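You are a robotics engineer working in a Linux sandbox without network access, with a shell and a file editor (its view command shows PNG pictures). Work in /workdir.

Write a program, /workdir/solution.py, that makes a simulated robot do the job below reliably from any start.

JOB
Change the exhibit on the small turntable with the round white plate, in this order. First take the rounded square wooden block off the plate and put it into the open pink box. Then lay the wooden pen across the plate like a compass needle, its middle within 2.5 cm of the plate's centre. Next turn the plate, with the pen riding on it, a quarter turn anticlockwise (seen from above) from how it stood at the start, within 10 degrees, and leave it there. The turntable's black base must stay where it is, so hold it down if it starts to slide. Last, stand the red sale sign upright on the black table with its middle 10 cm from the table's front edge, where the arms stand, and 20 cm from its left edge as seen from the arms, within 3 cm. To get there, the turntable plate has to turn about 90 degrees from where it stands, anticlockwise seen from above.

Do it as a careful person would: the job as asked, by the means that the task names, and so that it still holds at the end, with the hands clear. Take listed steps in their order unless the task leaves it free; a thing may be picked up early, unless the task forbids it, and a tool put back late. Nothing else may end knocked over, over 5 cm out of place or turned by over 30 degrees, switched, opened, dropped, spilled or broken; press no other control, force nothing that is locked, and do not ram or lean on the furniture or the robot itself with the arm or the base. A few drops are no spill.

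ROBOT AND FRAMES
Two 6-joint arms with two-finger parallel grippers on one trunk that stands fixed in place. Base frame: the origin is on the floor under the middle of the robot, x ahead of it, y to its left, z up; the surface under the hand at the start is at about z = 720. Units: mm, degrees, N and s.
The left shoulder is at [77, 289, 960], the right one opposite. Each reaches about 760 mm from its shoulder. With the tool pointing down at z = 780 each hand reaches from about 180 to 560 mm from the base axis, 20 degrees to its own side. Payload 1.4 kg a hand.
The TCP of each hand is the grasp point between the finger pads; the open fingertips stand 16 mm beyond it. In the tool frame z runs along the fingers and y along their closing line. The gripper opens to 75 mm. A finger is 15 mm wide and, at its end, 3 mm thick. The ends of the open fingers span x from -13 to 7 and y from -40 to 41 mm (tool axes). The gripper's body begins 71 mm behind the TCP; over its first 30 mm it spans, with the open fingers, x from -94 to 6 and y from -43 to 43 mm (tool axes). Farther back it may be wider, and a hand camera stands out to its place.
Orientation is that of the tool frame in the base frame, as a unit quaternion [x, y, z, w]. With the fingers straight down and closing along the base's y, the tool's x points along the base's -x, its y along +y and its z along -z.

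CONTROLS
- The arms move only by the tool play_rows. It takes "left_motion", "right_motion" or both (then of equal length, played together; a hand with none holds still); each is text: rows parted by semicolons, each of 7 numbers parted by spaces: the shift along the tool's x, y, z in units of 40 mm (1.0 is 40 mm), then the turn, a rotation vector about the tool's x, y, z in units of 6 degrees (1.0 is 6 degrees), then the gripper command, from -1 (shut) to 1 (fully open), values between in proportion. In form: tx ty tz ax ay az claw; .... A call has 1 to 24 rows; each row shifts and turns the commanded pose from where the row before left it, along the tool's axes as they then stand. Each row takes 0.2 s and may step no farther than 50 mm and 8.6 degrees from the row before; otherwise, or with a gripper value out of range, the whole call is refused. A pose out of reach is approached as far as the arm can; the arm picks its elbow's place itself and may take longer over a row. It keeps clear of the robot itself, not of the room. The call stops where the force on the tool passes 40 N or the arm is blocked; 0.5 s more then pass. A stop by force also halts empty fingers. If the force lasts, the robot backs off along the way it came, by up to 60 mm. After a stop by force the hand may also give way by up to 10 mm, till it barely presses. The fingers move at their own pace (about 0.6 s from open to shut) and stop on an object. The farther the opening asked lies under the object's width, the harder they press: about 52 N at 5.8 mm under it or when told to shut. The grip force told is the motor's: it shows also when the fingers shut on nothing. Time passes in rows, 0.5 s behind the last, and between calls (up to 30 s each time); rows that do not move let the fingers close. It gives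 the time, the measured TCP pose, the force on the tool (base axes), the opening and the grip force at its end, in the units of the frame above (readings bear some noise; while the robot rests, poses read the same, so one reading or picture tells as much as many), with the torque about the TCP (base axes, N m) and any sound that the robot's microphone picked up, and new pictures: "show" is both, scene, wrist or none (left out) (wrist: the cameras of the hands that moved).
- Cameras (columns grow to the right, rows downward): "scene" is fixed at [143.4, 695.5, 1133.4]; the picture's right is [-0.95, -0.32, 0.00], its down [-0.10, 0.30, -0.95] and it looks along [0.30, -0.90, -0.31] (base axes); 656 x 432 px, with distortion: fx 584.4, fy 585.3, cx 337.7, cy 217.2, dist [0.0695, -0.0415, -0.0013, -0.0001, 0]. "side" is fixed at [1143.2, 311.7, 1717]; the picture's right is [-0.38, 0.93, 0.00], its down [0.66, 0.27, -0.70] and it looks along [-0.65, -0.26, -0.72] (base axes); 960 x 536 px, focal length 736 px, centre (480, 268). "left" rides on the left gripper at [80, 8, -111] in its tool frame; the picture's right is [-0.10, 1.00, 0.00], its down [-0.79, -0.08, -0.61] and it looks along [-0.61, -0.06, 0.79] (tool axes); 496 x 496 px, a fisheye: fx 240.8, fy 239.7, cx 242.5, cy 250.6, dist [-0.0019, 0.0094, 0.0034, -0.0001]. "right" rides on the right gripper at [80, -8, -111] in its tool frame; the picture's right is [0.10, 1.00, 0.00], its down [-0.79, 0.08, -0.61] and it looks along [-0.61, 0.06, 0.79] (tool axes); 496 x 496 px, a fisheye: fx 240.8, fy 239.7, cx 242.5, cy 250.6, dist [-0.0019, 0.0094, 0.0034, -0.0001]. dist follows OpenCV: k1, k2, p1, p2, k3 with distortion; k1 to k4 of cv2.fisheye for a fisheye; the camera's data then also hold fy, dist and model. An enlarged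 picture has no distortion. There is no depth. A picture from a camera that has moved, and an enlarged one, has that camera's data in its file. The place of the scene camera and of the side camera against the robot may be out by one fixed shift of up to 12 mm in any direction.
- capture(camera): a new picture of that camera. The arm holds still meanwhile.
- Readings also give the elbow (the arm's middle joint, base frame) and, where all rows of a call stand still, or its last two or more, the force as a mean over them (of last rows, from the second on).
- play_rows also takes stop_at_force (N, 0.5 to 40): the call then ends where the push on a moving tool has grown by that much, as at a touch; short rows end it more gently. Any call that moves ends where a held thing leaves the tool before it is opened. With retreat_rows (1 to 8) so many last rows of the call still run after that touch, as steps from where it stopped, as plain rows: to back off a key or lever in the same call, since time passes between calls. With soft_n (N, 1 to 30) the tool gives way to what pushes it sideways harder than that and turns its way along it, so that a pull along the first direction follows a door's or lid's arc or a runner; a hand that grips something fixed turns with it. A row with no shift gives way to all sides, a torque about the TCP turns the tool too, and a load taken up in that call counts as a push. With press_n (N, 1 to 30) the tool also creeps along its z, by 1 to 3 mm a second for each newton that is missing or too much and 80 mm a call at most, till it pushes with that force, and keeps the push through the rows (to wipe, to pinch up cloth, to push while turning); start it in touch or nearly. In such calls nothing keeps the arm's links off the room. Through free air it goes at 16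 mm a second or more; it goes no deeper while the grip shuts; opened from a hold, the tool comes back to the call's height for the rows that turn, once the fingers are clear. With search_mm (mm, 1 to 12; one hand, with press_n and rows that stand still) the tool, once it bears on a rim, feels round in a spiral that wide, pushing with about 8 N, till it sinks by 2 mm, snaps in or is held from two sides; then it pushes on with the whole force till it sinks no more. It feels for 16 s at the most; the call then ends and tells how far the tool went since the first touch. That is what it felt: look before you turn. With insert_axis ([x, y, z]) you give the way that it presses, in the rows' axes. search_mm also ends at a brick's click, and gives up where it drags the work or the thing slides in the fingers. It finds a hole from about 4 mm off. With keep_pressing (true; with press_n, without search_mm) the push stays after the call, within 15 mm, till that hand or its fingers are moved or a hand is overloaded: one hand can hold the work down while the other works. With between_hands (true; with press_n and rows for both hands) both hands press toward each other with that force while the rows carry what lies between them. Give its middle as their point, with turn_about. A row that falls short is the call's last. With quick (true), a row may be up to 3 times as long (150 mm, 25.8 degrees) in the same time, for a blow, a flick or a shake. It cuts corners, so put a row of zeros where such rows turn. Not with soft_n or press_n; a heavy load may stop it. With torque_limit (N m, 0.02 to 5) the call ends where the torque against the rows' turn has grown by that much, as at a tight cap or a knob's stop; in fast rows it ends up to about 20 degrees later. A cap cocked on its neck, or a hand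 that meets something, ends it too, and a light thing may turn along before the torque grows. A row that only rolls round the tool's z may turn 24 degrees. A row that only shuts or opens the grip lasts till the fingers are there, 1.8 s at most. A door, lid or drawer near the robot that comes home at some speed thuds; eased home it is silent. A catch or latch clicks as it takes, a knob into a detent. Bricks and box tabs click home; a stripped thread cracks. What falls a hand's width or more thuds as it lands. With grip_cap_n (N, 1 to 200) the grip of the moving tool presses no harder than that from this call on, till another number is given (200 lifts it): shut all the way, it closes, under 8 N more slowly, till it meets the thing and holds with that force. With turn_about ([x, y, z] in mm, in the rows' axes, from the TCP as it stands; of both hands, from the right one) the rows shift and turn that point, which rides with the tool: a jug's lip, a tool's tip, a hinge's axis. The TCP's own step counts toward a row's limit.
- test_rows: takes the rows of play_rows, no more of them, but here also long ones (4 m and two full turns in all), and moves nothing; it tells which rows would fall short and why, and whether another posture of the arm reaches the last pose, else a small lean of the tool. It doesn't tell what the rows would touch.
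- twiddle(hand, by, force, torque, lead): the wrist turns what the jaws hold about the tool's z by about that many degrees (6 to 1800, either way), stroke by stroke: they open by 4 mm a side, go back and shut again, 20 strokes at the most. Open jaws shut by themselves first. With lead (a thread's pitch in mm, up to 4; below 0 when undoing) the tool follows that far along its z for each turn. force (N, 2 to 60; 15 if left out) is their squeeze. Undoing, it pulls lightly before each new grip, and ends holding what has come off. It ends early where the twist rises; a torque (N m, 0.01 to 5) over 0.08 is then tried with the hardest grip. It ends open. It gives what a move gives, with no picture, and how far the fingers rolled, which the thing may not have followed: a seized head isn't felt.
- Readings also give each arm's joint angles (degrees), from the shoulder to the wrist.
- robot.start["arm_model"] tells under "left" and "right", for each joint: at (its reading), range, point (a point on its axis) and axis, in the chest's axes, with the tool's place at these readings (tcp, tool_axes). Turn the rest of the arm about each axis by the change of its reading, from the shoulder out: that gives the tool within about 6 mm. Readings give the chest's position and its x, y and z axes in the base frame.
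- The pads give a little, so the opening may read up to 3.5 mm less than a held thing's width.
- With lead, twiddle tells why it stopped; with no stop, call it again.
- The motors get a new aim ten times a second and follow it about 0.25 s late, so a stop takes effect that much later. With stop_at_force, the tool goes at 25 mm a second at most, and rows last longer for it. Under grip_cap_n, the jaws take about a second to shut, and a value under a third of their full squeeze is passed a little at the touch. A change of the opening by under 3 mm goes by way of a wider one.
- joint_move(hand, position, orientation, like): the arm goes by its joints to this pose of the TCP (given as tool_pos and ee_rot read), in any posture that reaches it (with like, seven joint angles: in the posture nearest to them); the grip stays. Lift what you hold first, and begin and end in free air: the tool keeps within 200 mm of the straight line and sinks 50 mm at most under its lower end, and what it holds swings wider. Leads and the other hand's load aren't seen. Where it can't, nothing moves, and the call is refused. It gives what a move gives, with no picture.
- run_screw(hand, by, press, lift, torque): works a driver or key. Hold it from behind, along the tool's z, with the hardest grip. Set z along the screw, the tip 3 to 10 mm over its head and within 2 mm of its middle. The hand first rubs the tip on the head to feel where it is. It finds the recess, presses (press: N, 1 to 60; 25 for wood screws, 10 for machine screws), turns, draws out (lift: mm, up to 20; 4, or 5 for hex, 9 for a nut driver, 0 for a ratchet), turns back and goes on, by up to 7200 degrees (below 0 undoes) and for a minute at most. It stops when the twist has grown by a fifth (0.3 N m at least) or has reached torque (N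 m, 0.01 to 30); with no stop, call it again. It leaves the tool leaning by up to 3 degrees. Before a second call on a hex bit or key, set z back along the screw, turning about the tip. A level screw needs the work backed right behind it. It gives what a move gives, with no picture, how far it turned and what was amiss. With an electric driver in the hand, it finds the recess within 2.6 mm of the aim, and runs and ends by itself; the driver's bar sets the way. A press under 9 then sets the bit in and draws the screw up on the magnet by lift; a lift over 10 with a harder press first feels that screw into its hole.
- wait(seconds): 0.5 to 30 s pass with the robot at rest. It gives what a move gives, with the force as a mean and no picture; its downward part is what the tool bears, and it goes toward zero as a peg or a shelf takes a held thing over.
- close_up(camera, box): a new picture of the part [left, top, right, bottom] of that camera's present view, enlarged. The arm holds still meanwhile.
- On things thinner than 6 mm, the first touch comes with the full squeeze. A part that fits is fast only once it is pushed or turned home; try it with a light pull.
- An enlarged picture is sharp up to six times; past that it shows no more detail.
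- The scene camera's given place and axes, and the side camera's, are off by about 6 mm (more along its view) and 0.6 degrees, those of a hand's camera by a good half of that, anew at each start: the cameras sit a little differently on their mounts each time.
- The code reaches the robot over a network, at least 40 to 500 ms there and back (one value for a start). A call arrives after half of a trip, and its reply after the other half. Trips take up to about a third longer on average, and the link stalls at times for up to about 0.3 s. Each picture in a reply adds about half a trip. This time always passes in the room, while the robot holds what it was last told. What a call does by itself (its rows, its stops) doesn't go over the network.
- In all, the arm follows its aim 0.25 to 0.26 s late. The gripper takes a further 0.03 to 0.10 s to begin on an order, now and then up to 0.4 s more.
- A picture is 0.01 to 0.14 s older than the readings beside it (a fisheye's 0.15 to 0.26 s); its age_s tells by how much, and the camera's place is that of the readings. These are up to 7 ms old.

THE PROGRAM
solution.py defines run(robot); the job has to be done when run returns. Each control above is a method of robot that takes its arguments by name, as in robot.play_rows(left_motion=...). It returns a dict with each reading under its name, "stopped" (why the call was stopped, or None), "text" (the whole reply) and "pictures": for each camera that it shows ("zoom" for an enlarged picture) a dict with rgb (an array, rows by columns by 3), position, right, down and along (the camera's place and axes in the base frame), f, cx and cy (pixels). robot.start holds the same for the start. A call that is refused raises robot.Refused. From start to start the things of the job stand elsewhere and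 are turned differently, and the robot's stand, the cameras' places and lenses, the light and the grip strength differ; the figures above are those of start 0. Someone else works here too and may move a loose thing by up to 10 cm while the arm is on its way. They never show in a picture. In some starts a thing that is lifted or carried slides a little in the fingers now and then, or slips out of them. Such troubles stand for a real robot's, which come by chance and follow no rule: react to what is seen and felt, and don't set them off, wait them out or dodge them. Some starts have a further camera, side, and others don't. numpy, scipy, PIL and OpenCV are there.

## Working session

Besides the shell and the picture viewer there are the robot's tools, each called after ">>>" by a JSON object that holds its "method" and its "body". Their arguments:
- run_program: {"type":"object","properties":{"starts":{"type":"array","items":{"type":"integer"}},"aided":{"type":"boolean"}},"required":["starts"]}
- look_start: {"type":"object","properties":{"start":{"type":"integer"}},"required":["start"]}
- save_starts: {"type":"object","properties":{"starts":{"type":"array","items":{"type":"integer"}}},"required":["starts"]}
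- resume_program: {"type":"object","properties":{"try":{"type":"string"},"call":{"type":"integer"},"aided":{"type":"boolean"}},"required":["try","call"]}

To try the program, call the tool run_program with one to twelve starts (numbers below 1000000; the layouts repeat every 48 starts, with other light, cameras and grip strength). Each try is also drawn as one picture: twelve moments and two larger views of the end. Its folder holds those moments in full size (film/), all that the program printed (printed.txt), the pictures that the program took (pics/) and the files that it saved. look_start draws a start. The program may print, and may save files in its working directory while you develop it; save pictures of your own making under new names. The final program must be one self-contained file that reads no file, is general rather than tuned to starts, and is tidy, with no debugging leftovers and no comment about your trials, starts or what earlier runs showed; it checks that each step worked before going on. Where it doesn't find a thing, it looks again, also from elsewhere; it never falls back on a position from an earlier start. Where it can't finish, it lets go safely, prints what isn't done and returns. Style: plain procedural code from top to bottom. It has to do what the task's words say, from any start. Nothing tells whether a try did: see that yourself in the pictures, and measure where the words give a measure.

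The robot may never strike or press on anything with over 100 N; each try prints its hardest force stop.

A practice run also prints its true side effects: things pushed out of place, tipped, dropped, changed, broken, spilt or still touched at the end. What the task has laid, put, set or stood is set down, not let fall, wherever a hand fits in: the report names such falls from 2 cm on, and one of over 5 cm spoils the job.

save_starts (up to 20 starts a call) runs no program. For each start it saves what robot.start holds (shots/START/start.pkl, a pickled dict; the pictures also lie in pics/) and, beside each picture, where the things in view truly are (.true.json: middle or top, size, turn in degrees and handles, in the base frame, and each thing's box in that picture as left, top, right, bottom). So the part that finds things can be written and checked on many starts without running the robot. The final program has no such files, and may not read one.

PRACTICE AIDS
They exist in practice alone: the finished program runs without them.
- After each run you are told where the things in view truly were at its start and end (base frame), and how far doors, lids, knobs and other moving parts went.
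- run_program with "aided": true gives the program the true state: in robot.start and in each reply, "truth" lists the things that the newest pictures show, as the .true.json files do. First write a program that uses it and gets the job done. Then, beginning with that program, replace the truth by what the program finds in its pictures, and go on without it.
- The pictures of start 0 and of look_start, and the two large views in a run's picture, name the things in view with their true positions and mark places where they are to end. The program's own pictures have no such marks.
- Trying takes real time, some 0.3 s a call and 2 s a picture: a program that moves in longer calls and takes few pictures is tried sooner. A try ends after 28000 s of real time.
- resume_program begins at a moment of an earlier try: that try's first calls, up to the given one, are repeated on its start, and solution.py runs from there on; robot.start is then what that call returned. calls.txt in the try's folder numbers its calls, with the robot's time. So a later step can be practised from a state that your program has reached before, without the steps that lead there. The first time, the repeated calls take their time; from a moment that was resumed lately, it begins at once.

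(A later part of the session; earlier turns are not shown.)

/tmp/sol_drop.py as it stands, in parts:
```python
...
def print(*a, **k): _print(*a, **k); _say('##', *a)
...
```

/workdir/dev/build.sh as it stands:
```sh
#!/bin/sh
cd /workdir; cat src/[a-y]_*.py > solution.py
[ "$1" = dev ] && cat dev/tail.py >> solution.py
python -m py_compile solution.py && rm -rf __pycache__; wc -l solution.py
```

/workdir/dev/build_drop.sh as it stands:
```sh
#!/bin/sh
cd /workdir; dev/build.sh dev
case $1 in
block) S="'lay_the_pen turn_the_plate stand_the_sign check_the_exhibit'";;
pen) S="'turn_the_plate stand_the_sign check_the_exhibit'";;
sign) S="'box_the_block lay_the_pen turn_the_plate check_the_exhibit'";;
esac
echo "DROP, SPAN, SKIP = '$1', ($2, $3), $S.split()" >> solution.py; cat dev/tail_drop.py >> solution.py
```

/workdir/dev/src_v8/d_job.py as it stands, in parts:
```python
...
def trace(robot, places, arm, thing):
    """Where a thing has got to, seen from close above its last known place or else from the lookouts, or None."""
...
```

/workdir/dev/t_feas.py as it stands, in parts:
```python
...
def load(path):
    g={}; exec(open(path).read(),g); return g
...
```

```bash
cd /workdir && python - <<'E'
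import pickle,numpy as np
for run,name,arm in ('039_start191','wooden soap bar','right'),('039_start199','wooden soap bar','right'),('039_start201','wooden soap bar','right'),('039_start197','wooden pen','left'):
    st,L=pickle.load(open('runs/%s/log.pkl'%run,'rb')); last=None; print(run); k=0; prev=None
    for i,(n,kw,r) in enumerate(L):
        t=[t for t in r.get('truth',[]) if t['name']==name and 'centre' in t]
        cur=t and (t[0]['centre'],t[0]['yaw'],t[0]['tilt'])
        line=(i+1,n,r.get('clock'),r.get(arm+'_tool_pos'),r.get(arm+'_finger_gap'),cur)
        if cur and last and np.linalg.norm(np.subtract(cur[0],last[0]))>3 and not k:
            for p in L0[-7:]: print('  ',*p)
            k=1; print('  ',*line); break
        L0=(L0 if i else [])+[line]
        last=cur or last
E
```

```text
039_start191
   11 close_up None None None ([430.0, -110.0, 782.0], -90.0, 0)
   12 play_rows 19.7 [319.4, -310.0, 982.0] 74.9 ([430.0, -110.0, 782.0], -90.0, 0)
   13 capture None None None ([430.0, -110.0, 782.0], -90.0, 0)
   14 capture None None None ([430.0, -110.0, 782.0], -90.0, 0)
   15 play_rows 28.6 [440.4, -154.0, 882.0] 74.9 ([430.0, -110.0, 782.0], -90.0, 0)
   16 play_rows 29.9 [451.9, -141.6, 873.6] 74.9 ([430.0, -110.0, 782.0], -90.0, 0)
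   17 capture None None None ([430.0, -110.0, 782.0], -90.0, 0)
   18 play_rows 33.2 [429.4, -107.7, 826.8] 38.1 ([468.0, -81.0, 782.0], -80.0, 0)
039_start199
   11 play_rows 16.7 [318.2, -311.3, 984.9] 75.1 ([430.0, -60.0, 782.0], -90.0, 0)
   12 capture None None None ([430.0, -60.0, 782.0], -90.0, 0)
   13 capture None None None ([430.0, -60.0, 782.0], -90.0, 0)
   14 play_rows 26.8 [423.2, -117.5, 894.9] 75.1 ([430.0, -60.0, 782.0], -90.0, 0)
   15 play_rows 28.4 [442.8, -83.1, 879.6] 75.1 ([430.0, -60.0, 782.0], -90.0, 0)
   16 play_rows 29.4 [438.9, -85.6, 873.4] 75.1 ([430.0, -60.0, 782.0], -90.0, 0)
   17 capture None None None ([430.0, -60.0, 782.0], -90.0, 0)
   18 play_rows 32.5 [428.1, -66.7, 834.9] 38.3 ([420.0, -31.0, 782.0], -92.0, 0)
039_start201
   11 close_up None None None ([430.0, 40.0, 782.0], -90.0, 0)
   12 play_rows 16.9 [321.2, -311.6, 980.7] 75.1 ([430.0, 40.0, 782.0], -90.0, 0)
   13 capture None None None ([430.0, 40.0, 782.0], -90.0, 0)
   14 capture None None None ([430.0, 40.0, 782.0], -90.0, 0)
   15 play_rows 25.4 [444.5, 17.2, 876.4] 75.1 ([430.0, 40.0, 782.0], -90.0, 0)
   16 play_rows 26.5 [443.2, 16.6, 874.7] 75.1 ([430.0, 40.0, 782.0], -90.0, 0)
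   17 capture None None None ([430.0, 40.0, 782.0], -90.0, 0)
   18 play_rows 29.5 [426.2, 51.2, 832.1] 38.1 ([460.0, 81.0, 782.0], -82.0, 0)
039_start197
   34 play_rows 60.4 [321.3, 310.6, 982.8] 75.0 ([371.0, 240.0, 741.0], 0.0, 0)
   35 capture None None None ([371.0, 240.0, 741.0], 0.0, 0)
   36 play_rows 62.7 [321.4, 310.6, 982.9] 75.0 ([371.0, 240.0, 741.0], 0.0, 0)
   37 capture None None None ([371.0, 240.0, 741.0], 0.0, 0)
   38 play_rows 67.7 [363.5, 239.2, 836.9] 75.0 ([371.0, 240.0, 741.0], 0.0, 0)
   39 play_rows 68.8 [363.6, 241.8, 832.8] 75.0 ([371.0, 240.0, 741.0], 0.0, 0)
   40 capture None None None ([371.0, 240.0, 741.0], 0.0, 0)
   41 play_rows 71.8 [375.4, 240.8, 785.4] 51.0 ([317.0, 175.0, 728.0], 0.0, 103)
```

```bash
cd /workdir && cat > dev/t_mv.py <<'E'
import pickle,numpy as np,glob,re
N={'wooden soap bar':'block','wooden pen':'pen','sale sign':'sign','gift box':'box','show turntable':'base'}
tot=0
for d in sorted(glob.glob('runs/0*')):
    if d[5:8]<'014' or d[5:8] in ('023','026','027','028','029','030','031','032','033','036','037','038'): continue
    try: st,L=pickle.load(open(d+'/log.pkl','rb')); txt=open(d+'/trace.txt').read()
    except Exception: continue
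    if 'truth' not in st: continue
    tot+=1; last={t['name']:t for t in st['truth'] if 'centre' in t}; done=set(); prev=st
    for i,(n,kw,r) in enumerate(L):
        for t in r.get('truth',[]):
            if t['name'] in N and 'centre' in t and t['name'] not in done:
                o=last.get(t['name']); last[t['name']]=t
                if o and np.linalg.norm(np.subtract(t['centre'],o['centre']))>6:
                    done.add(t['name']); rr=r if n=='play_rows' else prev
                    if min(rr['left_finger_gap'],rr['right_finger_gap'])<10 and t['centre'][2]>o['centre'][2]+3: continue
                    dist=lambda q:min(np.linalg.norm(np.subtract(q[a+'_tool_pos'],o['centre'])) for a in('left','right'))
                    ln=[l for l in txt.split('\n') if (m:=re.match(r'(\d+)-(\d+) ',l)) and int(m[1])<=i+1<=int(m[2])]
                    if ln and t['name']=='sale sign' and rr['left_finger_gap']<10: continue
                    print(d[5:],N[t['name']],i+1,np.subtract(t['centre'],o['centre']).astype(int),'tilt',t['tilt'],'d %.0f>%.0f'%(dist(prev),dist(rr)),ln and ln[0].split()[2].split('>',1)[1][-32:])
        if n=='play_rows': prev=r
print(tot)
E
python dev/t_mv.py
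```

```text
014_start13 sign 100 [-21   9   0] tilt 0 d 111>412 park>travel>move
014_start14 sign 93 [6 0 2] tilt 4 d 113>63 transfer>pick_up>move
014_start15 sign 89 [ 6 -1  2] tilt 4 d 104>75 transfer>pick_up>move
014_start18 pen 37 [100   3   0] tilt 0 d 92>41 transfer>pick_up>move
014_start19 pen 33 [-57  21   0] tilt 0 d 310>91 transfer>pick_up>advance>move
014_start20 block 17 [  5 -30   0] tilt 0 d 96>50 transfer>pick_up>move
015_start29 block 19 [33 38  0] tilt 0 d 92>41 transfer>pick_up>move
015_start37 box 32 [ 6 -2  0] tilt 0 d 15>14 transfer>set_down>lower>move
015_start38 block 18 [12 28  0] tilt 0 d 90>55 transfer>pick_up>move
015_start38 box 32 [11 -7  0] tilt 0 d 53>51 []
015_start38 sign 102 [8 0 2] tilt 5 d 106>54 transfer>pick_up>move
016_start26 block 18 [-33  36   0] tilt 0 d 96>45 transfer>pick_up>move
016_start42 pen 36 [ 24 -35 -13] tilt 102 d 280>96 transfer>pick_up>advance>move
016_start43 block 17 [ 29 -10   0] tilt 0 d 90>37 transfer>pick_up>move
016_start45 block 17 [-2 30  0] tilt 0 d 97>49 transfer>pick_up>move
017_start33 box 29 [ 8 -1  0] tilt 0 d 17>18 transfer>set_down>lower>move
017_start46 pen 43 [ 0 -7 -1] tilt 0 d 25>25 []
017_start64 block 15 [41 10  0] tilt 0 d 118>90 transfer>pick_up>advance>move
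017_start65 block 17 [-5 46  0] tilt 0 d 99>54 transfer>pick_up>move
017_start66 pen 39 [ 31 -53 -13] tilt 103 d 89>43 transfer>pick_up>move
018_start70 block 14 [29 -7  0] tilt 0 d 101>90 transfer>pick_up>advance>move
018_start71 block 14 [ -3 -30   0] tilt 0 d 355>88 transfer>pick_up>advance>move
018_start73 block 17 [-48   8   0] tilt 0 d 85>36 transfer>pick_up>move
018_start73 sign 124 [6 0 2] tilt 4 d 114>67 transfer>pick_up>move
018_start75 block 21 [7 1 0] tilt 0 d 19>20 []
018_start76 pen 40 [ -3 -83 -13] tilt 103 d 95>50 transfer>pick_up>move
019_start85 pen 40 [ 68  63 -13] tilt 103 d 97>51 transfer>pick_up>move
019_start86 sign 125 [8 0 3] tilt 6 d 105>53 transfer>pick_up>move
020_start97 block 17 [-30  -3   0] tilt 0 d 95>42 transfer>pick_up>move
020_start99 block 17 [42 18  0] tilt 0 d 93>41 transfer>pick_up>move
021_start102 pen 39 [ -5 -20  -1] tilt 19 d 270>95 transfer>pick_up>advance>move
021_start104 block 14 [-14  42   0] tilt 0 d 95>91 transfer>pick_up>advance>move
021_start106 block 21 [-2 10  0] tilt 0 d 23>55 transfer>pick_up>move
022_start114 pen 42 [-40  87 -13] tilt 103 d 84>41 transfer>pick_up>move
022_start115 block 14 [  4 -30   0] tilt 0 d 376>94 transfer>pick_up>advance>move
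022_start118 pen 39 [-34 -58 -13] tilt 103 d 97>47 transfer>pick_up>move
022_start122 block 18 [ 3 57  0] tilt 0 d 97>47 transfer>pick_up>move
024_start134 sign 102 [ 8 -2  3] tilt 5 d 115>83 transfer>pick_up>move
024_start135 block 14 [-21 -22   0] tilt 0 d 373>85 transfer>pick_up>advance>move
024_start137 block 18 [-14  53   0] tilt 0 d 84>40 transfer>pick_up>move
024_start139 block 19 [11 57  0] tilt 0 d 87>36 transfer>pick_up>move
024_start140 sign 102 [6 0 2] tilt 4 d 98>37 transfer>pick_up>move
035_start1023 block 19 [ 3 55  0] tilt 0 d 89>37 transfer>pick_up>move
035_start1026 pen 41 [  6 -66   0] tilt 0 d 91>47 transfer>pick_up>move
035_start1029 pen 36 [  7  44 -13] tilt 100 d 320>95 transfer>pick_up>advance>move
039_start191 block 18 [38 29  0] tilt 0 d 99>45 transfer>pick_up>move
039_start193 block 19 [7 0 0] tilt 0 d 17>17 []
039_start196 pen 46 [ 2 -6  0] tilt 0 d 30>30 []
039_start197 pen 41 [-54 -65 -13] tilt 103 d 92>45 transfer>pick_up>move
039_start199 block 18 [-10  29   0] tilt 0 d 95>53 transfer>pick_up>move
039_start201 block 18 [30 41  0] tilt 0 d 97>51 transfer>pick_up>move
138
```

```bash
cd /workdir && for d in runs/01[4-9]* runs/02[0-245]* runs/03[459]*; do [ -f $d/trace.txt ] && grep -H -B1 -E "^## setback.*(left the tool|slipped)" $d/trace.txt | grep -v "##" | awk '{print substr($1,6,14),$3}'; done; grep -l "DROP, SPAN, SKIP = 'sign'" runs/*/solution.py | head -20
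```

```text
014_start17/tr stand_the_sign>transfer>pick_up>move
014_start21/tr lay_the_pen>transfer>pick_up>move
 
014_start21/tr lay_the_pen>transfer>pick_up>move
014_start23/tr lay_the_pen>transfer>carry>advance>move
016_start0/tra box_the_block>transfer>carry>advance>move
019_start86/tr box_the_block>transfer>carry>advance>move
020_start100/t lay_the_pen>transfer>pick_up>move
021_start106/t box_the_block>transfer>pick_up>move
022_start113/t box_the_block>transfer>carry>advance>move
039_start190/t box_the_block>transfer>carry>advance>move
039_start201/t box_the_block>transfer>pick_up>move
```

```bash
cd /workdir && grep -B12 -A12 -E "^## setback.*(left the tool|slipped)" runs/014_start17/trace.txt | cut -c1-190; python - <<'E'
import pickle
st,L=pickle.load(open('/workdir/runs/014_start17/log.pkl','rb'))
for i,(n,kw,r) in enumerate(L):
    if r.get('stopped'):
        for j in range(i-3,i+4):
            q=L[j][2]; print(j+1,q.get('left_tool_pos'),q.get('left_finger_gap'),[(t['centre'],t['yaw'],t['tilt']) for t in q.get('truth',[]) if t['name']=='sale sign'])
E
```

```text
83 LOOK stand_the_sign>transfer>find>locate
    plate q0.96 at [428.2 -51.2 762. ] yaw 0 tilt 0  TRUE [430.0, -50.0, 758.0] yaw None tilt None 86.9
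    sign q0.95 at [617.7 -86.5 720. ] yaw 86 tilt 0  TRUE [613.0, -75.0, 805.0] yaw -90.0 tilt 0 
    level [-1.9 -2.3  1.2]
85-85 l stand_the_sign>transfer>pick_up>advance>move 8 [576 -15 912] y-74 p70 err [ 0.2 -0.7 -0.2] 0.6 gap 74.9 F [-5  2  1]
86 LOOK stand_the_sign>transfer>pick_up
    plate q0.90 at [435.8 -44.9 762. ] yaw 0 tilt 0  TRUE [430.0, -50.0, 758.0] yaw None tilt None 86.9
    sign q0.94 at [620.3 -85.1 720. ] yaw 90 tilt 0  TRUE [613.0, -75.0, 805.0] yaw -90.0 tilt 0 
    level [ 4.5 -1.9  1.5]
87-87 l stand_the_sign>transfer>pick_up>move 2 [610 -24 885] y-75 p70 err [0.3 1.1 0.3] 0.2 gap 74.9 F [-6  3  1]
88-88 l stand_the_sign>transfer>pick_up>move 1 [624 -74 856] y-75 p70 err [ 0.5 -1.6  1.9] 0.5 gap 74.9 F [-9  5  1]
89-89 l stand_the_sign>transfer>pick_up>move 1 [618 -76 856] y-75 p70 err [ 1.5  0.5 -3.7] 0.4 gap 6.1 F [1 0 0]
## setback: the left arm was stopped: stopped in row 5 (left hand): the held thing left the tool; the commanded pose is now the measured one
91-91 l clear_hands>let_go>move 1 [616 -66 925] y-74 p70 err [0.6 0.5 0.2] 0.4 gap 74.9 F [ 2 -2 -1]
92-92 l clear_hands>park>travel>move 1 [320 310 980] y0 p15 err [-1.4 -3.3 -2.2] 0.1 gap 74.9 F [-1 -2 -1]
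93 LOOK stand_the_sign>transfer>find>locate
    plate q0.96 at [410.7 -47.1 762. ] yaw 0 tilt 0  TRUE [430.0, -50.0, 758.0] yaw None tilt None 86.9
    sign q0.86 at [600.  -88.8 720. ] yaw 103 tilt 0  TRUE [616.0, -76.0, 805.0] yaw -75.0 tilt 0 
    level [ 5.1 -2.5 -1.1]
94-95 l stand_the_sign>transfer>pick_up>advance>move 7 [382 188 957] y-27 p35 err [ 0.9 -0.3  1.2] 0.3 gap 74.9 F [1 0 1]
96 LOOK stand_the_sign>transfer>pick_up
    plate q0.95 at [420.5 -48.  762. ] yaw 0 tilt 0  TRUE [430.0, -50.0, 758.0] yaw None tilt None 86.9
    sign q0.96 at [605.7 -86.9 720. ] yaw 100 tilt 0  TRUE [616.0, -76.0, 805.0] yaw -75.0 tilt 0 
    level [ 3.9 -2.5  0.5]
97-97 l stand_the_sign>transfer>pick_up>advance>move 7 [450  74 933] y-56 p54 err [ 1.3 -0.9  0.9] 0.1 gap 74.9 F [-6  3  0]
86 None None [([613.0, -75.0, 805.0], -90.0, 0)]
87 [610.6, -23.4, 880.6] 74.9 [([613.0, -75.0, 805.0], -90.0, 0)]
88 [624.5, -75.9, 853.4] 74.9 [([613.0, -75.0, 805.0], -90.0, 0)]
89 [619.3, -75.5, 847.8] 6.1 [([617.0, -75.0, 805.0], -75.0, 1)]
90 [618.3, -75.5, 846.9] 74.9 [([616.0, -76.0, 805.0], -75.0, 0)]
91 [616.4, -66.0, 920.6] 74.9 [([616.0, -76.0, 805.0], -75.0, 0)]
92 [318.6, 306.7, 973.3] 74.9 [([616.0, -76.0, 805.0], -75.0, 0)]
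```

```bash
cd /workdir && sed -i "s/^sign) .*/sign) S=\"'turn_the_plate check_the_exhibit'\";;/" dev/build_drop.sh && dev/build_drop.sh sign 0.0 0.85
```

```text
1427 solution.py
```

>>> {"method": "run_program", "body": {"starts": [202,203,204,205,206,207,208,209], "aided": true}}

```text
start 202: the program ran to its end; ended at 189 s after 120 calls; force stops 0; side effects: none; picture: runs/040_start202/film.png
truly, at the start (base frame, mm): wooden soap bar middle [430.0, -10.0, 782.0], turned -90.0 degrees; gift box top [363.0, -225.0, 724.0], turned 159.0 degrees; wooden pen middle [474.0, 145.0, 741.0], turned 0.0 degrees; show turntable top top [430.0, 0.0, 762.0], turned -90.0 degrees; turntable plate middle [430.0, 0.0, 758.0], turned to 0.0 degrees (shut 0.0, open 360.0); sale sign middle [719.0, 94.0, 805.0], turned -90.0 degrees; display table front strip top [355.0, -250.0, 720.0], turned -90.0 degrees; show turntable middle [411.0, 0.0, 736.0], turned -90.0 degrees; turntable key middle [318.0, 0.0, 745.0], slid to -0.0 (shut 0.0, open 3.0); gift box middle [363.0, -225.0, 746.0], turned 159.0 degrees
truly, at the end (base frame, mm): wooden soap bar middle [360.0, -227.0, 743.0], turned -177.0 degrees; gift box top [363.0, -225.0, 724.0], turned 159.0 degrees; wooden pen middle [429.0, 2.0, 783.0], turned -36.0 degrees; show turntable top top [430.0, 0.0, 762.0], turned -90.0 degrees; turntable plate middle [430.0, 0.0, 758.0], turned to 0.2 degrees (shut 0.0, open 360.0); sale sign middle [317.0, 225.0, 805.0], turned -80.0 degrees; display table front strip top [355.0, -250.0, 720.0], turned -90.0 degrees; show turntable middle [411.0, 0.0, 736.0], turned -90.0 degrees; gift box middle [363.0, -225.0, 746.0], turned 159.0 degrees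; near case latch middle [683.0, -274.0, 888.0], turned to 176.0 degrees (shut 0.0, open 176.0); turntable key middle [318.0, 0.0, 745.0], slid to -0.0 (shut 0.0, open 3.0); near stay arm middle [538.0, -644.0, 982.0], turned to -0.0 degrees (shut -4.0, open 175.0); wooden perfume bottle middle [656.0, -604.0, 928.0], turned 92.0 degrees; large wooden spanner middle [737.0, -468.0, 931.0], turned 1.0 degrees
truly, parts that move: turntable plate turns from 0 (shut) to 360 (open) degrees: 0 at the start, 0 to 0.2 on the way, 0.2 at the end; turntable key slides from 0 (shut) to 3 (open) mm: -0 at the start, -0 to -0 on the way, -0 at the end; near case latch turns from 0 (shut) to 176 (open) degrees: 176 at the start, 176 to 176 on the way, 176 at the end; near stay arm turns from -4 (shut) to 175 (open) degrees: -0 at the start, -0 to -0 on the way, -0 at the end
DROPPED at 17 ([681.0, 104.0, 805.0], -59.0, 0)
setback: dropped
done
calls 120 pictures 31 cpu 25

start 203: the program ran to its end; ended at 186 s after 122 calls; force stops 0; side effects: none; picture: runs/040_start203/film.png
truly, at the start (base frame, mm): wooden soap bar middle [430.0, -60.0, 782.0], turned -90.0 degrees; gift box top [442.0, -230.0, 724.0], turned -176.0 degrees; wooden pen middle [486.0, 221.0, 741.0], turned 0.0 degrees; show turntable top top [430.0, -50.0, 762.0], turned -90.0 degrees; turntable plate middle [430.0, -50.0, 758.0], turned to 0.0 degrees (shut 0.0, open 360.0); sale sign middle [670.0, 161.0, 805.0], turned -90.0 degrees; display table front strip top [355.0, -300.0, 720.0], turned -90.0 degrees; show turntable middle [411.0, -50.0, 736.0], turned -90.0 degrees; turntable key middle [318.0, -50.0, 745.0], slid to -0.0 (shut 0.0, open 3.0); gift box middle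 [442.0, -230.0, 746.0], turned -176.0 degrees; near case latch middle [683.0, -324.0, 888.0], turned to 176.0 degrees (shut 0.0, open 176.0)
truly, at the end (base frame, mm): wooden soap bar middle [440.0, -231.0, 743.0], turned -176.0 degrees; gift box top [442.0, -230.0, 724.0], turned -176.0 degrees; wooden pen middle [428.0, -49.0, 783.0], turned -43.0 degrees; show turntable top top [430.0, -50.0, 762.0], turned -90.0 degrees; turntable plate middle [430.0, -50.0, 758.0], turned to 0.3 degrees (shut 0.0, open 360.0); sale sign middle [313.0, 175.0, 805.0], turned -89.0 degrees; display table front strip top [355.0, -300.0, 720.0], turned -90.0 degrees; show turntable middle [411.0, -50.0, 736.0], turned -90.0 degrees; gift box middle [442.0, -230.0, 746.0], turned -176.0 degrees; turntable key middle [318.0, -50.0, 745.0], slid to -0.0 (shut 0.0, open 3.0); near case latch middle [683.0, -324.0, 888.0], turned to 176.0 degrees (shut 0.0, open 176.0); near stay arm middle [538.0, -694.0, 982.0], turned to -0.0 degrees (shut -4.0, open 175.0)
truly, parts that move: turntable plate turns from 0 (shut) to 360 (open) degrees: 0 at the start, -0.1 to 0.3 on the way, 0.3 at the end; turntable key slides from 0 (shut) to 3 (open) mm: -0 at the start, -0 to -0 on the way, -0 at the end; near case latch turns from 0 (shut) to 176 (open) degrees: 176 at the start, 176 to 176 on the way, 176 at the end; near stay arm turns from -4 (shut) to 175 (open) degrees: -0 at the start, -0 to -0 on the way, -0 at the end
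DROPPED at 44 ([616.0, 139.0, 805.0], -4.0, 0)
setback: dropped
done
calls 122 pictures 32 cpu 27

start 204: the program ran to its end; ended at 226 s after 117 calls; force stops 0; side effects: none; picture: runs/040_start204/film.png
truly, at the start (base frame, mm): wooden soap bar middle [430.0, -60.0, 782.0], turned -90.0 degrees; gift box top [313.0, -284.0, 724.0], turned -88.0 degrees; wooden pen middle [333.0, 181.0, 741.0], turned 0.0 degrees; show turntable top top [430.0, -50.0, 762.0], turned -90.0 degrees; turntable plate middle [430.0, -50.0, 758.0], turned to 0.0 degrees (shut 0.0, open 360.0); sale sign middle [579.0, 38.0, 805.0], turned -90.0 degrees; display table front strip top [355.0, -300.0, 720.0], turned -90.0 degrees; show turntable middle [411.0, -50.0, 736.0], turned -90.0 degrees; turntable key middle [318.0, -50.0, 745.0], slid to -0.0 (shut 0.0, open 3.0); gift box middle [313.0, -284.0, 746.0], turned -88.0 degrees; near case latch middle [683.0, -324.0, 888.0], turned to 176.0 degrees (shut 0.0, open 176.0)
truly, at the end (base frame, mm): wooden soap bar middle [311.0, -284.0, 743.0], turned 179.0 degrees; gift box top [313.0, -284.0, 724.0], turned -88.0 degrees; wooden pen middle [430.0, -49.0, 783.0], turned -43.0 degrees; show turntable top top [430.0, -50.0, 762.0], turned -90.0 degrees; turntable plate middle [430.0, -50.0, 758.0], turned to 0.2 degrees (shut 0.0, open 360.0); sale sign middle [314.0, 171.0, 805.0], turned -90.0 degrees; display table front strip top [355.0, -300.0, 720.0], turned -90.0 degrees; show turntable middle [411.0, -50.0, 736.0], turned -90.0 degrees; gift box middle [313.0, -284.0, 746.0], turned -88.0 degrees; turntable key middle [318.0, -50.0, 745.0], slid to -0.0 (shut 0.0, open 3.0); near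 case latch middle [683.0, -324.0, 888.0], turned to 176.0 degrees (shut 0.0, open 176.0); near stay arm middle [538.0, -694.0, 982.0], turned to -0.0 degrees (shut -4.0, open 175.0)
truly, parts that move: turntable plate turns from 0 (shut) to 360 (open) degrees: 0 at the start, 0 to 0.2 on the way, 0.2 at the end; turntable key slides from 0 (shut) to 3 (open) mm: -0 at the start, -0 to -0 on the way, -0 at the end; near case latch turns from 0 (shut) to 176 (open) degrees: 176 at the start, 176 to 176 on the way, 176 at the end; near stay arm turns from -4 (shut) to 175 (open) degrees: -0 at the start, -0 to -0 on the way, -0 at the end
DROPPED at 93 ([496.0, 107.0, 806.0], -87.0, 1)
setback: dropped
done
calls 117 pictures 28 cpu 24

start 205: the program ran to its end; ended at 180 s after 120 calls; force stops 0; side effects: none; picture: runs/040_start205/film.png
truly, at the start (base frame, mm): wooden soap bar middle [430.0, -110.0, 782.0], turned -90.0 degrees; gift box top [408.0, -314.0, 724.0], turned 78.0 degrees; wooden pen middle [349.0, 183.0, 741.0], turned 0.0 degrees; show turntable top top [430.0, -100.0, 762.0], turned -90.0 degrees; turntable plate middle [430.0, -100.0, 758.0], turned to 0.0 degrees (shut 0.0, open 360.0); sale sign middle [603.0, 53.0, 805.0], turned -90.0 degrees; display table front strip top [355.0, -350.0, 720.0], turned -90.0 degrees; show turntable middle [411.0, -100.0, 736.0], turned -90.0 degrees; turntable key middle [318.0, -100.0, 745.0], slid to -0.0 (shut 0.0, open 3.0); gift box middle [408.0, -314.0, 746.0], turned 78.0 degrees; near case latch middle [683.0, -374.0, 888.0], turned to 176.0 degrees (shut 0.0, open 176.0)
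truly, at the end (base frame, mm): wooden soap bar middle [408.0, -315.0, 743.0], turned -180.0 degrees; gift box top [409.0, -314.0, 724.0], turned 78.0 degrees; wooden pen middle [429.0, -99.0, 783.0], turned -52.0 degrees; show turntable top top [430.0, -100.0, 762.0], turned -91.0 degrees; turntable plate middle [430.0, -100.0, 758.0], turned to -0.6 degrees (shut 0.0, open 360.0); sale sign middle [315.0, 125.0, 805.0], turned -89.0 degrees; display table front strip top [355.0, -350.0, 720.0], turned -90.0 degrees; show turntable middle [411.0, -100.0, 736.0], turned -90.0 degrees; gift box middle [409.0, -314.0, 746.0], turned 78.0 degrees; turntable key middle [318.0, -100.0, 745.0], slid to -0.0 (shut 0.0, open 3.0); near case latch middle [683.0, -374.0, 888.0], turned to 176.0 degrees (shut 0.0, open 176.0)
truly, parts that move: turntable plate turns from 0 (shut) to 360 (open) degrees: 0 at the start, -0.6 to 0 on the way, -0.6 at the end; turntable key slides from 0 (shut) to 3 (open) mm: -0 at the start, -0 to -0 on the way, -0 at the end; near case latch turns from 0 (shut) to 176 (open) degrees: 176 at the start, 176 to 176 on the way, 176 at the end
DROPPED at 43 ([481.0, 72.0, 811.0], -80.0, 1)
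setback: dropped
done
calls 120 pictures 28 cpu 22

start 206: the program ran to its end; ended at 418 s after 223 calls; force stops 0; side effects: none; picture: runs/040_start206/film.png
truly, at the start (base frame, mm): wooden soap bar middle [430.0, -60.0, 782.0], turned -90.0 degrees; gift box top [413.0, -389.0, 724.0], turned -103.0 degrees; wooden pen middle [341.0, 133.0, 741.0], turned 0.0 degrees; show turntable top top [430.0, -50.0, 762.0], turned -90.0 degrees; turntable plate middle [430.0, -50.0, 758.0], turned to 0.0 degrees (shut 0.0, open 360.0); sale sign middle [668.0, 180.0, 805.0], turned -90.0 degrees; display table front strip top [355.0, -300.0, 720.0], turned -90.0 degrees; show turntable middle [411.0, -50.0, 736.0], turned -90.0 degrees; turntable key middle [318.0, -50.0, 745.0], slid to -0.0 (shut 0.0, open 3.0); gift box middle [413.0, -389.0, 746.0], turned -103.0 degrees; near case latch middle [683.0, -324.0, 888.0], turned to 176.0 degrees (shut 0.0, open 176.0)
truly, at the end (base frame, mm): wooden soap bar middle [414.0, -387.0, 743.0], turned 173.0 degrees; gift box top [413.0, -389.0, 724.0], turned -103.0 degrees; wooden pen middle [427.0, -54.0, 770.0], turned 133.0 degrees; show turntable top top [430.0, -50.0, 762.0], turned -86.0 degrees; turntable plate middle [430.0, -50.0, 758.0], turned to 3.8 degrees (shut 0.0, open 360.0); sale sign middle [311.0, 172.0, 805.0], turned -90.0 degrees; display table front strip top [355.0, -300.0, 720.0], turned -90.0 degrees; show turntable middle [411.0, -50.0, 736.0], turned -90.0 degrees; gift box middle [413.0, -389.0, 746.0], turned -103.0 degrees; turntable key middle [318.0, -50.0, 745.0], slid to -0.0 (shut 0.0, open 3.0); near case latch middle [683.0, -324.0, 888.0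], turned to 176.0 degrees (shut 0.0, open 176.0); near stay arm middle [538.0, -694.0, 982.0], turned to -0.0 degrees (shut -4.0, open 175.0)
truly, parts that move: turntable plate turns from 0 (shut) to 360 (open) degrees: 0 at the start, -0.2 to 3.8 on the way, 3.8 at the end; turntable key slides from 0 (shut) to 3 (open) mm: -0 at the start, -0 to -0 on the way, -0 at the end; near case latch turns from 0 (shut) to 176 (open) degrees: 176 at the start, 176 to 176 on the way, 176 at the end; near stay arm turns from -4 (shut) to 175 (open) degrees: -0 at the start, -0 to -0 on the way, -0 at the end
setback: the fingers missed the pen
study q0.94 [287.  68. 727.] y10 t99 TRUE ([292.0, 79.0, 728.0], 8.0, 103)
  plan cost 151 width 23 grasp lean 6, release tilt 103 lean 5
setback: the fingers missed the pen
study q0.94 [287.  70. 728.] y11 t98 TRUE ([291.0, 82.0, 728.0], 8.0, 103)
  plan cost 161 width 23 grasp lean 15, release tilt 103 lean 15
study q0.97 [430. -54. 769.] y62 t98 TRUE ([434.0, -39.0, 770.0], 59.0, 103)
setback: the fingers missed the pen
study q0.98 [433. -57. 769.] y65 t99 TRUE ([437.0, -42.0, 770.0], 63.0, 103)
DROPPED at 146 ([545.0, 129.0, 805.0], -30.0, 0)
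setback: dropped
done
calls 223 pictures 59 cpu 103

start 207: the program ran to its end; ended at 757 s after 515 calls; force stops 0; side effects: sale card tipped; sale card was dropped, not set down; sale sign was let fall 4 cm into its place; picture: runs/040_start207/film.png
truly, at the start (base frame, mm): wooden soap bar middle [430.0, -60.0, 782.0], turned -90.0 degrees; gift box top [348.0, -297.0, 724.0], turned -134.0 degrees; wooden pen middle [471.0, 125.0, 741.0], turned 0.0 degrees; show turntable top top [430.0, -50.0, 762.0], turned -90.0 degrees; turntable plate middle [430.0, -50.0, 758.0], turned to 0.0 degrees (shut 0.0, open 360.0); sale sign middle [704.0, -64.0, 805.0], turned -90.0 degrees; display table front strip top [355.0, -300.0, 720.0], turned -90.0 degrees; show turntable middle [411.0, -50.0, 736.0], turned -90.0 degrees; gift box middle [348.0, -297.0, 746.0], turned -134.0 degrees; turntable key middle [318.0, -50.0, 745.0], slid to -0.0 (shut 0.0, open 3.0); near case latch middle [683.0, -324.0, 888.0], turned to 176.0 degrees (shut 0.0, open 176.0); wooden screwdriver middle [726.0, -445.0, 925.0], turned 180.0 degrees; large wooden spanner middle [737.0, -518.0, 931.0], turned 1.0 degrees
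truly, at the end (base frame, mm): wooden soap bar middle [345.0, -299.0, 743.0], turned -178.0 degrees; gift box top [348.0, -297.0, 724.0], turned -134.0 degrees; wooden pen middle [428.0, -47.0, 783.0], turned -45.0 degrees; show turntable top top [430.0, -50.0, 762.0], turned -90.0 degrees; turntable plate middle [430.0, -50.0, 758.0], turned to -0.0 degrees (shut 0.0, open 360.0); sale sign middle [575.0, -9.0, 769.0], turned -59.0 degrees; display table front strip top [355.0, -300.0, 720.0], turned -90.0 degrees; show turntable middle [411.0, -50.0, 736.0], turned -90.0 degrees; gift box middle [348.0, -297.0, 746.0], turned -134.0 degrees; turntable key middle [318.0, -50.0, 745.0], slid to -0.0 (shut 0.0, open 3.0); near case latch middle [683.0, -324.0, 888.0], turned to 176.0 degrees (shut 0.0, open 176.0); near stay arm middle [538.0, -694.0, 982.0], turned to -0.0 degrees (shut -4.0, open 175.0)
truly, parts that move: turntable plate turns from 0 (shut) to 360 (open) degrees: 0 at the start, -0.2 to 0 on the way, -0 at the end; turntable key slides from 0 (shut) to 3 (open) mm: -0 at the start, -0 to -0 on the way, -0 at the end; near case latch turns from 0 (shut) to 176 (open) degrees: 176 at the start, 176 to 176 on the way, 176 at the end; near stay arm turns from -4 (shut) to 175 (open) degrees: -0 at the start, -0 to -0 on the way, -0 at the end; far case latch turns from 0 (shut) to 176 (open) degrees: 176 at the start, 176 to 176 on the way, 176 at the end
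DROPPED at 243 ([575.0, -9.0, 769.0], -59.0, 84)
setback: dropped
setback: the sign doesn't stay in one place
setback: the sign doesn't stay in one place
setback: the sign doesn't stay in one place
setback: the sign doesn't stay in one place
setback: the sign doesn't stay in one place
not done: stand the sign,  skip
calls 515 pictures 232 cpu 157

start 208: the program ran to its end; ended at 191 s after 116 calls; force stops 0; side effects: none; picture: runs/040_start208/film.png
truly, at the start (base frame, mm): wooden soap bar middle [430.0, -60.0, 782.0], turned -90.0 degrees; gift box top [387.0, -414.0, 724.0], turned 83.0 degrees; wooden pen middle [487.0, 151.0, 741.0], turned 0.0 degrees; show turntable top top [430.0, -50.0, 762.0], turned -90.0 degrees; turntable plate middle [430.0, -50.0, 758.0], turned to 0.0 degrees (shut 0.0, open 360.0); sale sign middle [651.0, 28.0, 805.0], turned -90.0 degrees; display table front strip top [355.0, -300.0, 720.0], turned -90.0 degrees; show turntable middle [411.0, -50.0, 736.0], turned -90.0 degrees; turntable key middle [318.0, -50.0, 745.0], slid to -0.0 (shut 0.0, open 3.0); gift box middle [387.0, -414.0, 746.0], turned 83.0 degrees; near case latch middle [683.0, -324.0, 888.0], turned to 176.0 degrees (shut 0.0, open 176.0)
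truly, at the end (base frame, mm): wooden soap bar middle [389.0, -416.0, 743.0], turned 170.0 degrees; gift box top [389.0, -415.0, 724.0], turned 83.0 degrees; wooden pen middle [428.0, -50.0, 783.0], turned -37.0 degrees; show turntable top top [430.0, -50.0, 762.0], turned -89.0 degrees; turntable plate middle [430.0, -50.0, 758.0], turned to 0.5 degrees (shut 0.0, open 360.0); sale sign middle [314.0, 169.0, 805.0], turned -89.0 degrees; display table front strip top [355.0, -300.0, 720.0], turned -90.0 degrees; show turntable middle [411.0, -50.0, 736.0], turned -90.0 degrees; gift box middle [389.0, -415.0, 746.0], turned 83.0 degrees; turntable key middle [318.0, -50.0, 745.0], slid to -0.0 (shut 0.0, open 3.0); near case latch middle [683.0, -324.0, 888.0], turned to 176.0 degrees (shut 0.0, open 176.0); near stay arm middle [538.0, -694.0, 982.0], turned to -0.0 degrees (shut -4.0, open 175.0)
truly, parts that move: turntable plate turns from 0 (shut) to 360 (open) degrees: 0 at the start, -0.2 to 0.5 on the way, 0.5 at the end; turntable key slides from 0 (shut) to 3 (open) mm: -0 at the start, -0 to -0 on the way, -0 at the end; near case latch turns from 0 (shut) to 176 (open) degrees: 176 at the start, 176 to 176 on the way, 176 at the end; near stay arm turns from -4 (shut) to 175 (open) degrees: -0 at the start, -0 to -0 on the way, -0 at the end
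DROPPED at 267 ([342.0, 144.0, 806.0], -90.0, 1)
setback: dropped
done
calls 116 pictures 28 cpu 25

start 209: the program ran to its end; ended at 241 s after 142 calls; force stops 0; side effects: none; picture: runs/040_start209/film.png
truly, at the start (base frame, mm): wooden soap bar middle [430.0, -60.0, 782.0], turned -90.0 degrees; gift box top [317.0, -342.0, 724.0], turned -72.0 degrees; wooden pen middle [494.0, 130.0, 741.0], turned 0.0 degrees; show turntable top top [430.0, -50.0, 762.0], turned -90.0 degrees; turntable plate middle [430.0, -50.0, 758.0], turned to 0.0 degrees (shut 0.0, open 360.0); sale sign middle [613.0, -75.0, 805.0], turned -90.0 degrees; display table front strip top [355.0, -300.0, 720.0], turned -90.0 degrees; show turntable middle [411.0, -50.0, 736.0], turned -90.0 degrees; turntable key middle [318.0, -50.0, 745.0], slid to -0.0 (shut 0.0, open 3.0); gift box middle [317.0, -342.0, 746.0], turned -72.0 degrees; near case latch middle [683.0, -324.0, 888.0], turned to 176.0 degrees (shut 0.0, open 176.0)
truly, at the end (base frame, mm): wooden soap bar middle [317.0, -347.0, 743.0], turned -134.0 degrees; gift box top [317.0, -342.0, 724.0], turned -72.0 degrees; wooden pen middle [428.0, -48.0, 783.0], turned -41.0 degrees; show turntable top top [430.0, -50.0, 762.0], turned -91.0 degrees; turntable plate middle [430.0, -50.0, 758.0], turned to -1.3 degrees (shut 0.0, open 360.0); sale sign middle [313.0, 176.0, 805.0], turned -90.0 degrees; display table front strip top [355.0, -300.0, 720.0], turned -90.0 degrees; show turntable middle [411.0, -50.0, 736.0], turned -90.0 degrees; gift box middle [317.0, -342.0, 746.0], turned -72.0 degrees; turntable key middle [318.0, -50.0, 745.0], slid to -0.0 (shut 0.0, open 3.0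); near case latch middle [683.0, -324.0, 888.0], turned to 176.0 degrees (shut 0.0, open 176.0); near stay arm middle [538.0, -694.0, 982.0], turned to -0.0 degrees (shut -4.0, open 175.0)
truly, parts that move: turntable plate turns from 0 (shut) to 360 (open) degrees: 0 at the start, -1.3 to 0 on the way, -1.3 at the end; turntable key slides from 0 (shut) to 3 (open) mm: -0 at the start, -0 to -0 on the way, -0 at the end; near case latch turns from 0 (shut) to 176 (open) degrees: 176 at the start, 176 to 176 on the way, 176 at the end; near stay arm turns from -4 (shut) to 175 (open) degrees: -0 at the start, -0 to -0 on the way, -0 at the end
setback: the fingers missed the block
study q1.10 [422.   4. 778.] y-82 t2 TRUE ([435.0, -7.0, 782.0], -86.0, 0)
DROPPED at 272 ([365.0, 135.0, 806.0], -86.0, 2)
setback: dropped
done
calls 142 pictures 37 cpu 40
```

```bash
cd /workdir && ls && ls dev | head -80 && wc -l src/*.py && cat dev/build.sh
```

```text
dev
pics
runs
shots
solution.py
src
start0
all.py
build.sh
build_drop.sh
chk.pkl
dims.py
ed.py
exp2.py
exp3.py
exp4.py
exp5.py
fin.pkl
final_v1.py
final_v2.py
fit0.py
fp.pkl
fr.py
geo.pkl
geo.py
herr.py
kin.py
lib0.py
lib1.py
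m_left.png
m_right.png
m_scene.png
m_side.png
mont.py
moves.py
o.png
o2.png
ov.py
pc.py
reach.py
red.pkl
red2.pkl
res.py
rl.py
score.py
src.py
src_v1
src_v2
src_v3
src_v4
src_v5
src_v6
src_v7
src_v8
summ.py
t1.py
t157.py
t157b.py
t_anchor.py
t_case.py
t_chk.py
t_clear.py
t_depth.py
t_feas.py
t_fin.py
t_fin2.py
t_fin3.py
t_fp.py
t_gap.py
t_geo.py
t_let.py
t_lo.py
t_mc.py
t_mv.py
t_near.py
t_pane.py
t_plan.py
t_q.py
t_red.py
t_rel.py
t_rt.py
t_see.py
t_show.py
t_slide.py
t_sp.py
t_sv.py
t_tab.py
  217 src/a_head.py
  339 src/b_see.py
  223 src/c_arm.py
  584 src/d_job.py
 1363 total
#!/bin/sh
cd /workdir; cat src/[a-y]_*.py > solution.py
[ "$1" = dev ] && cat dev/tail.py >> solution.py
python -m py_compile solution.py && rm -rf __pycache__; wc -l solution.py
```

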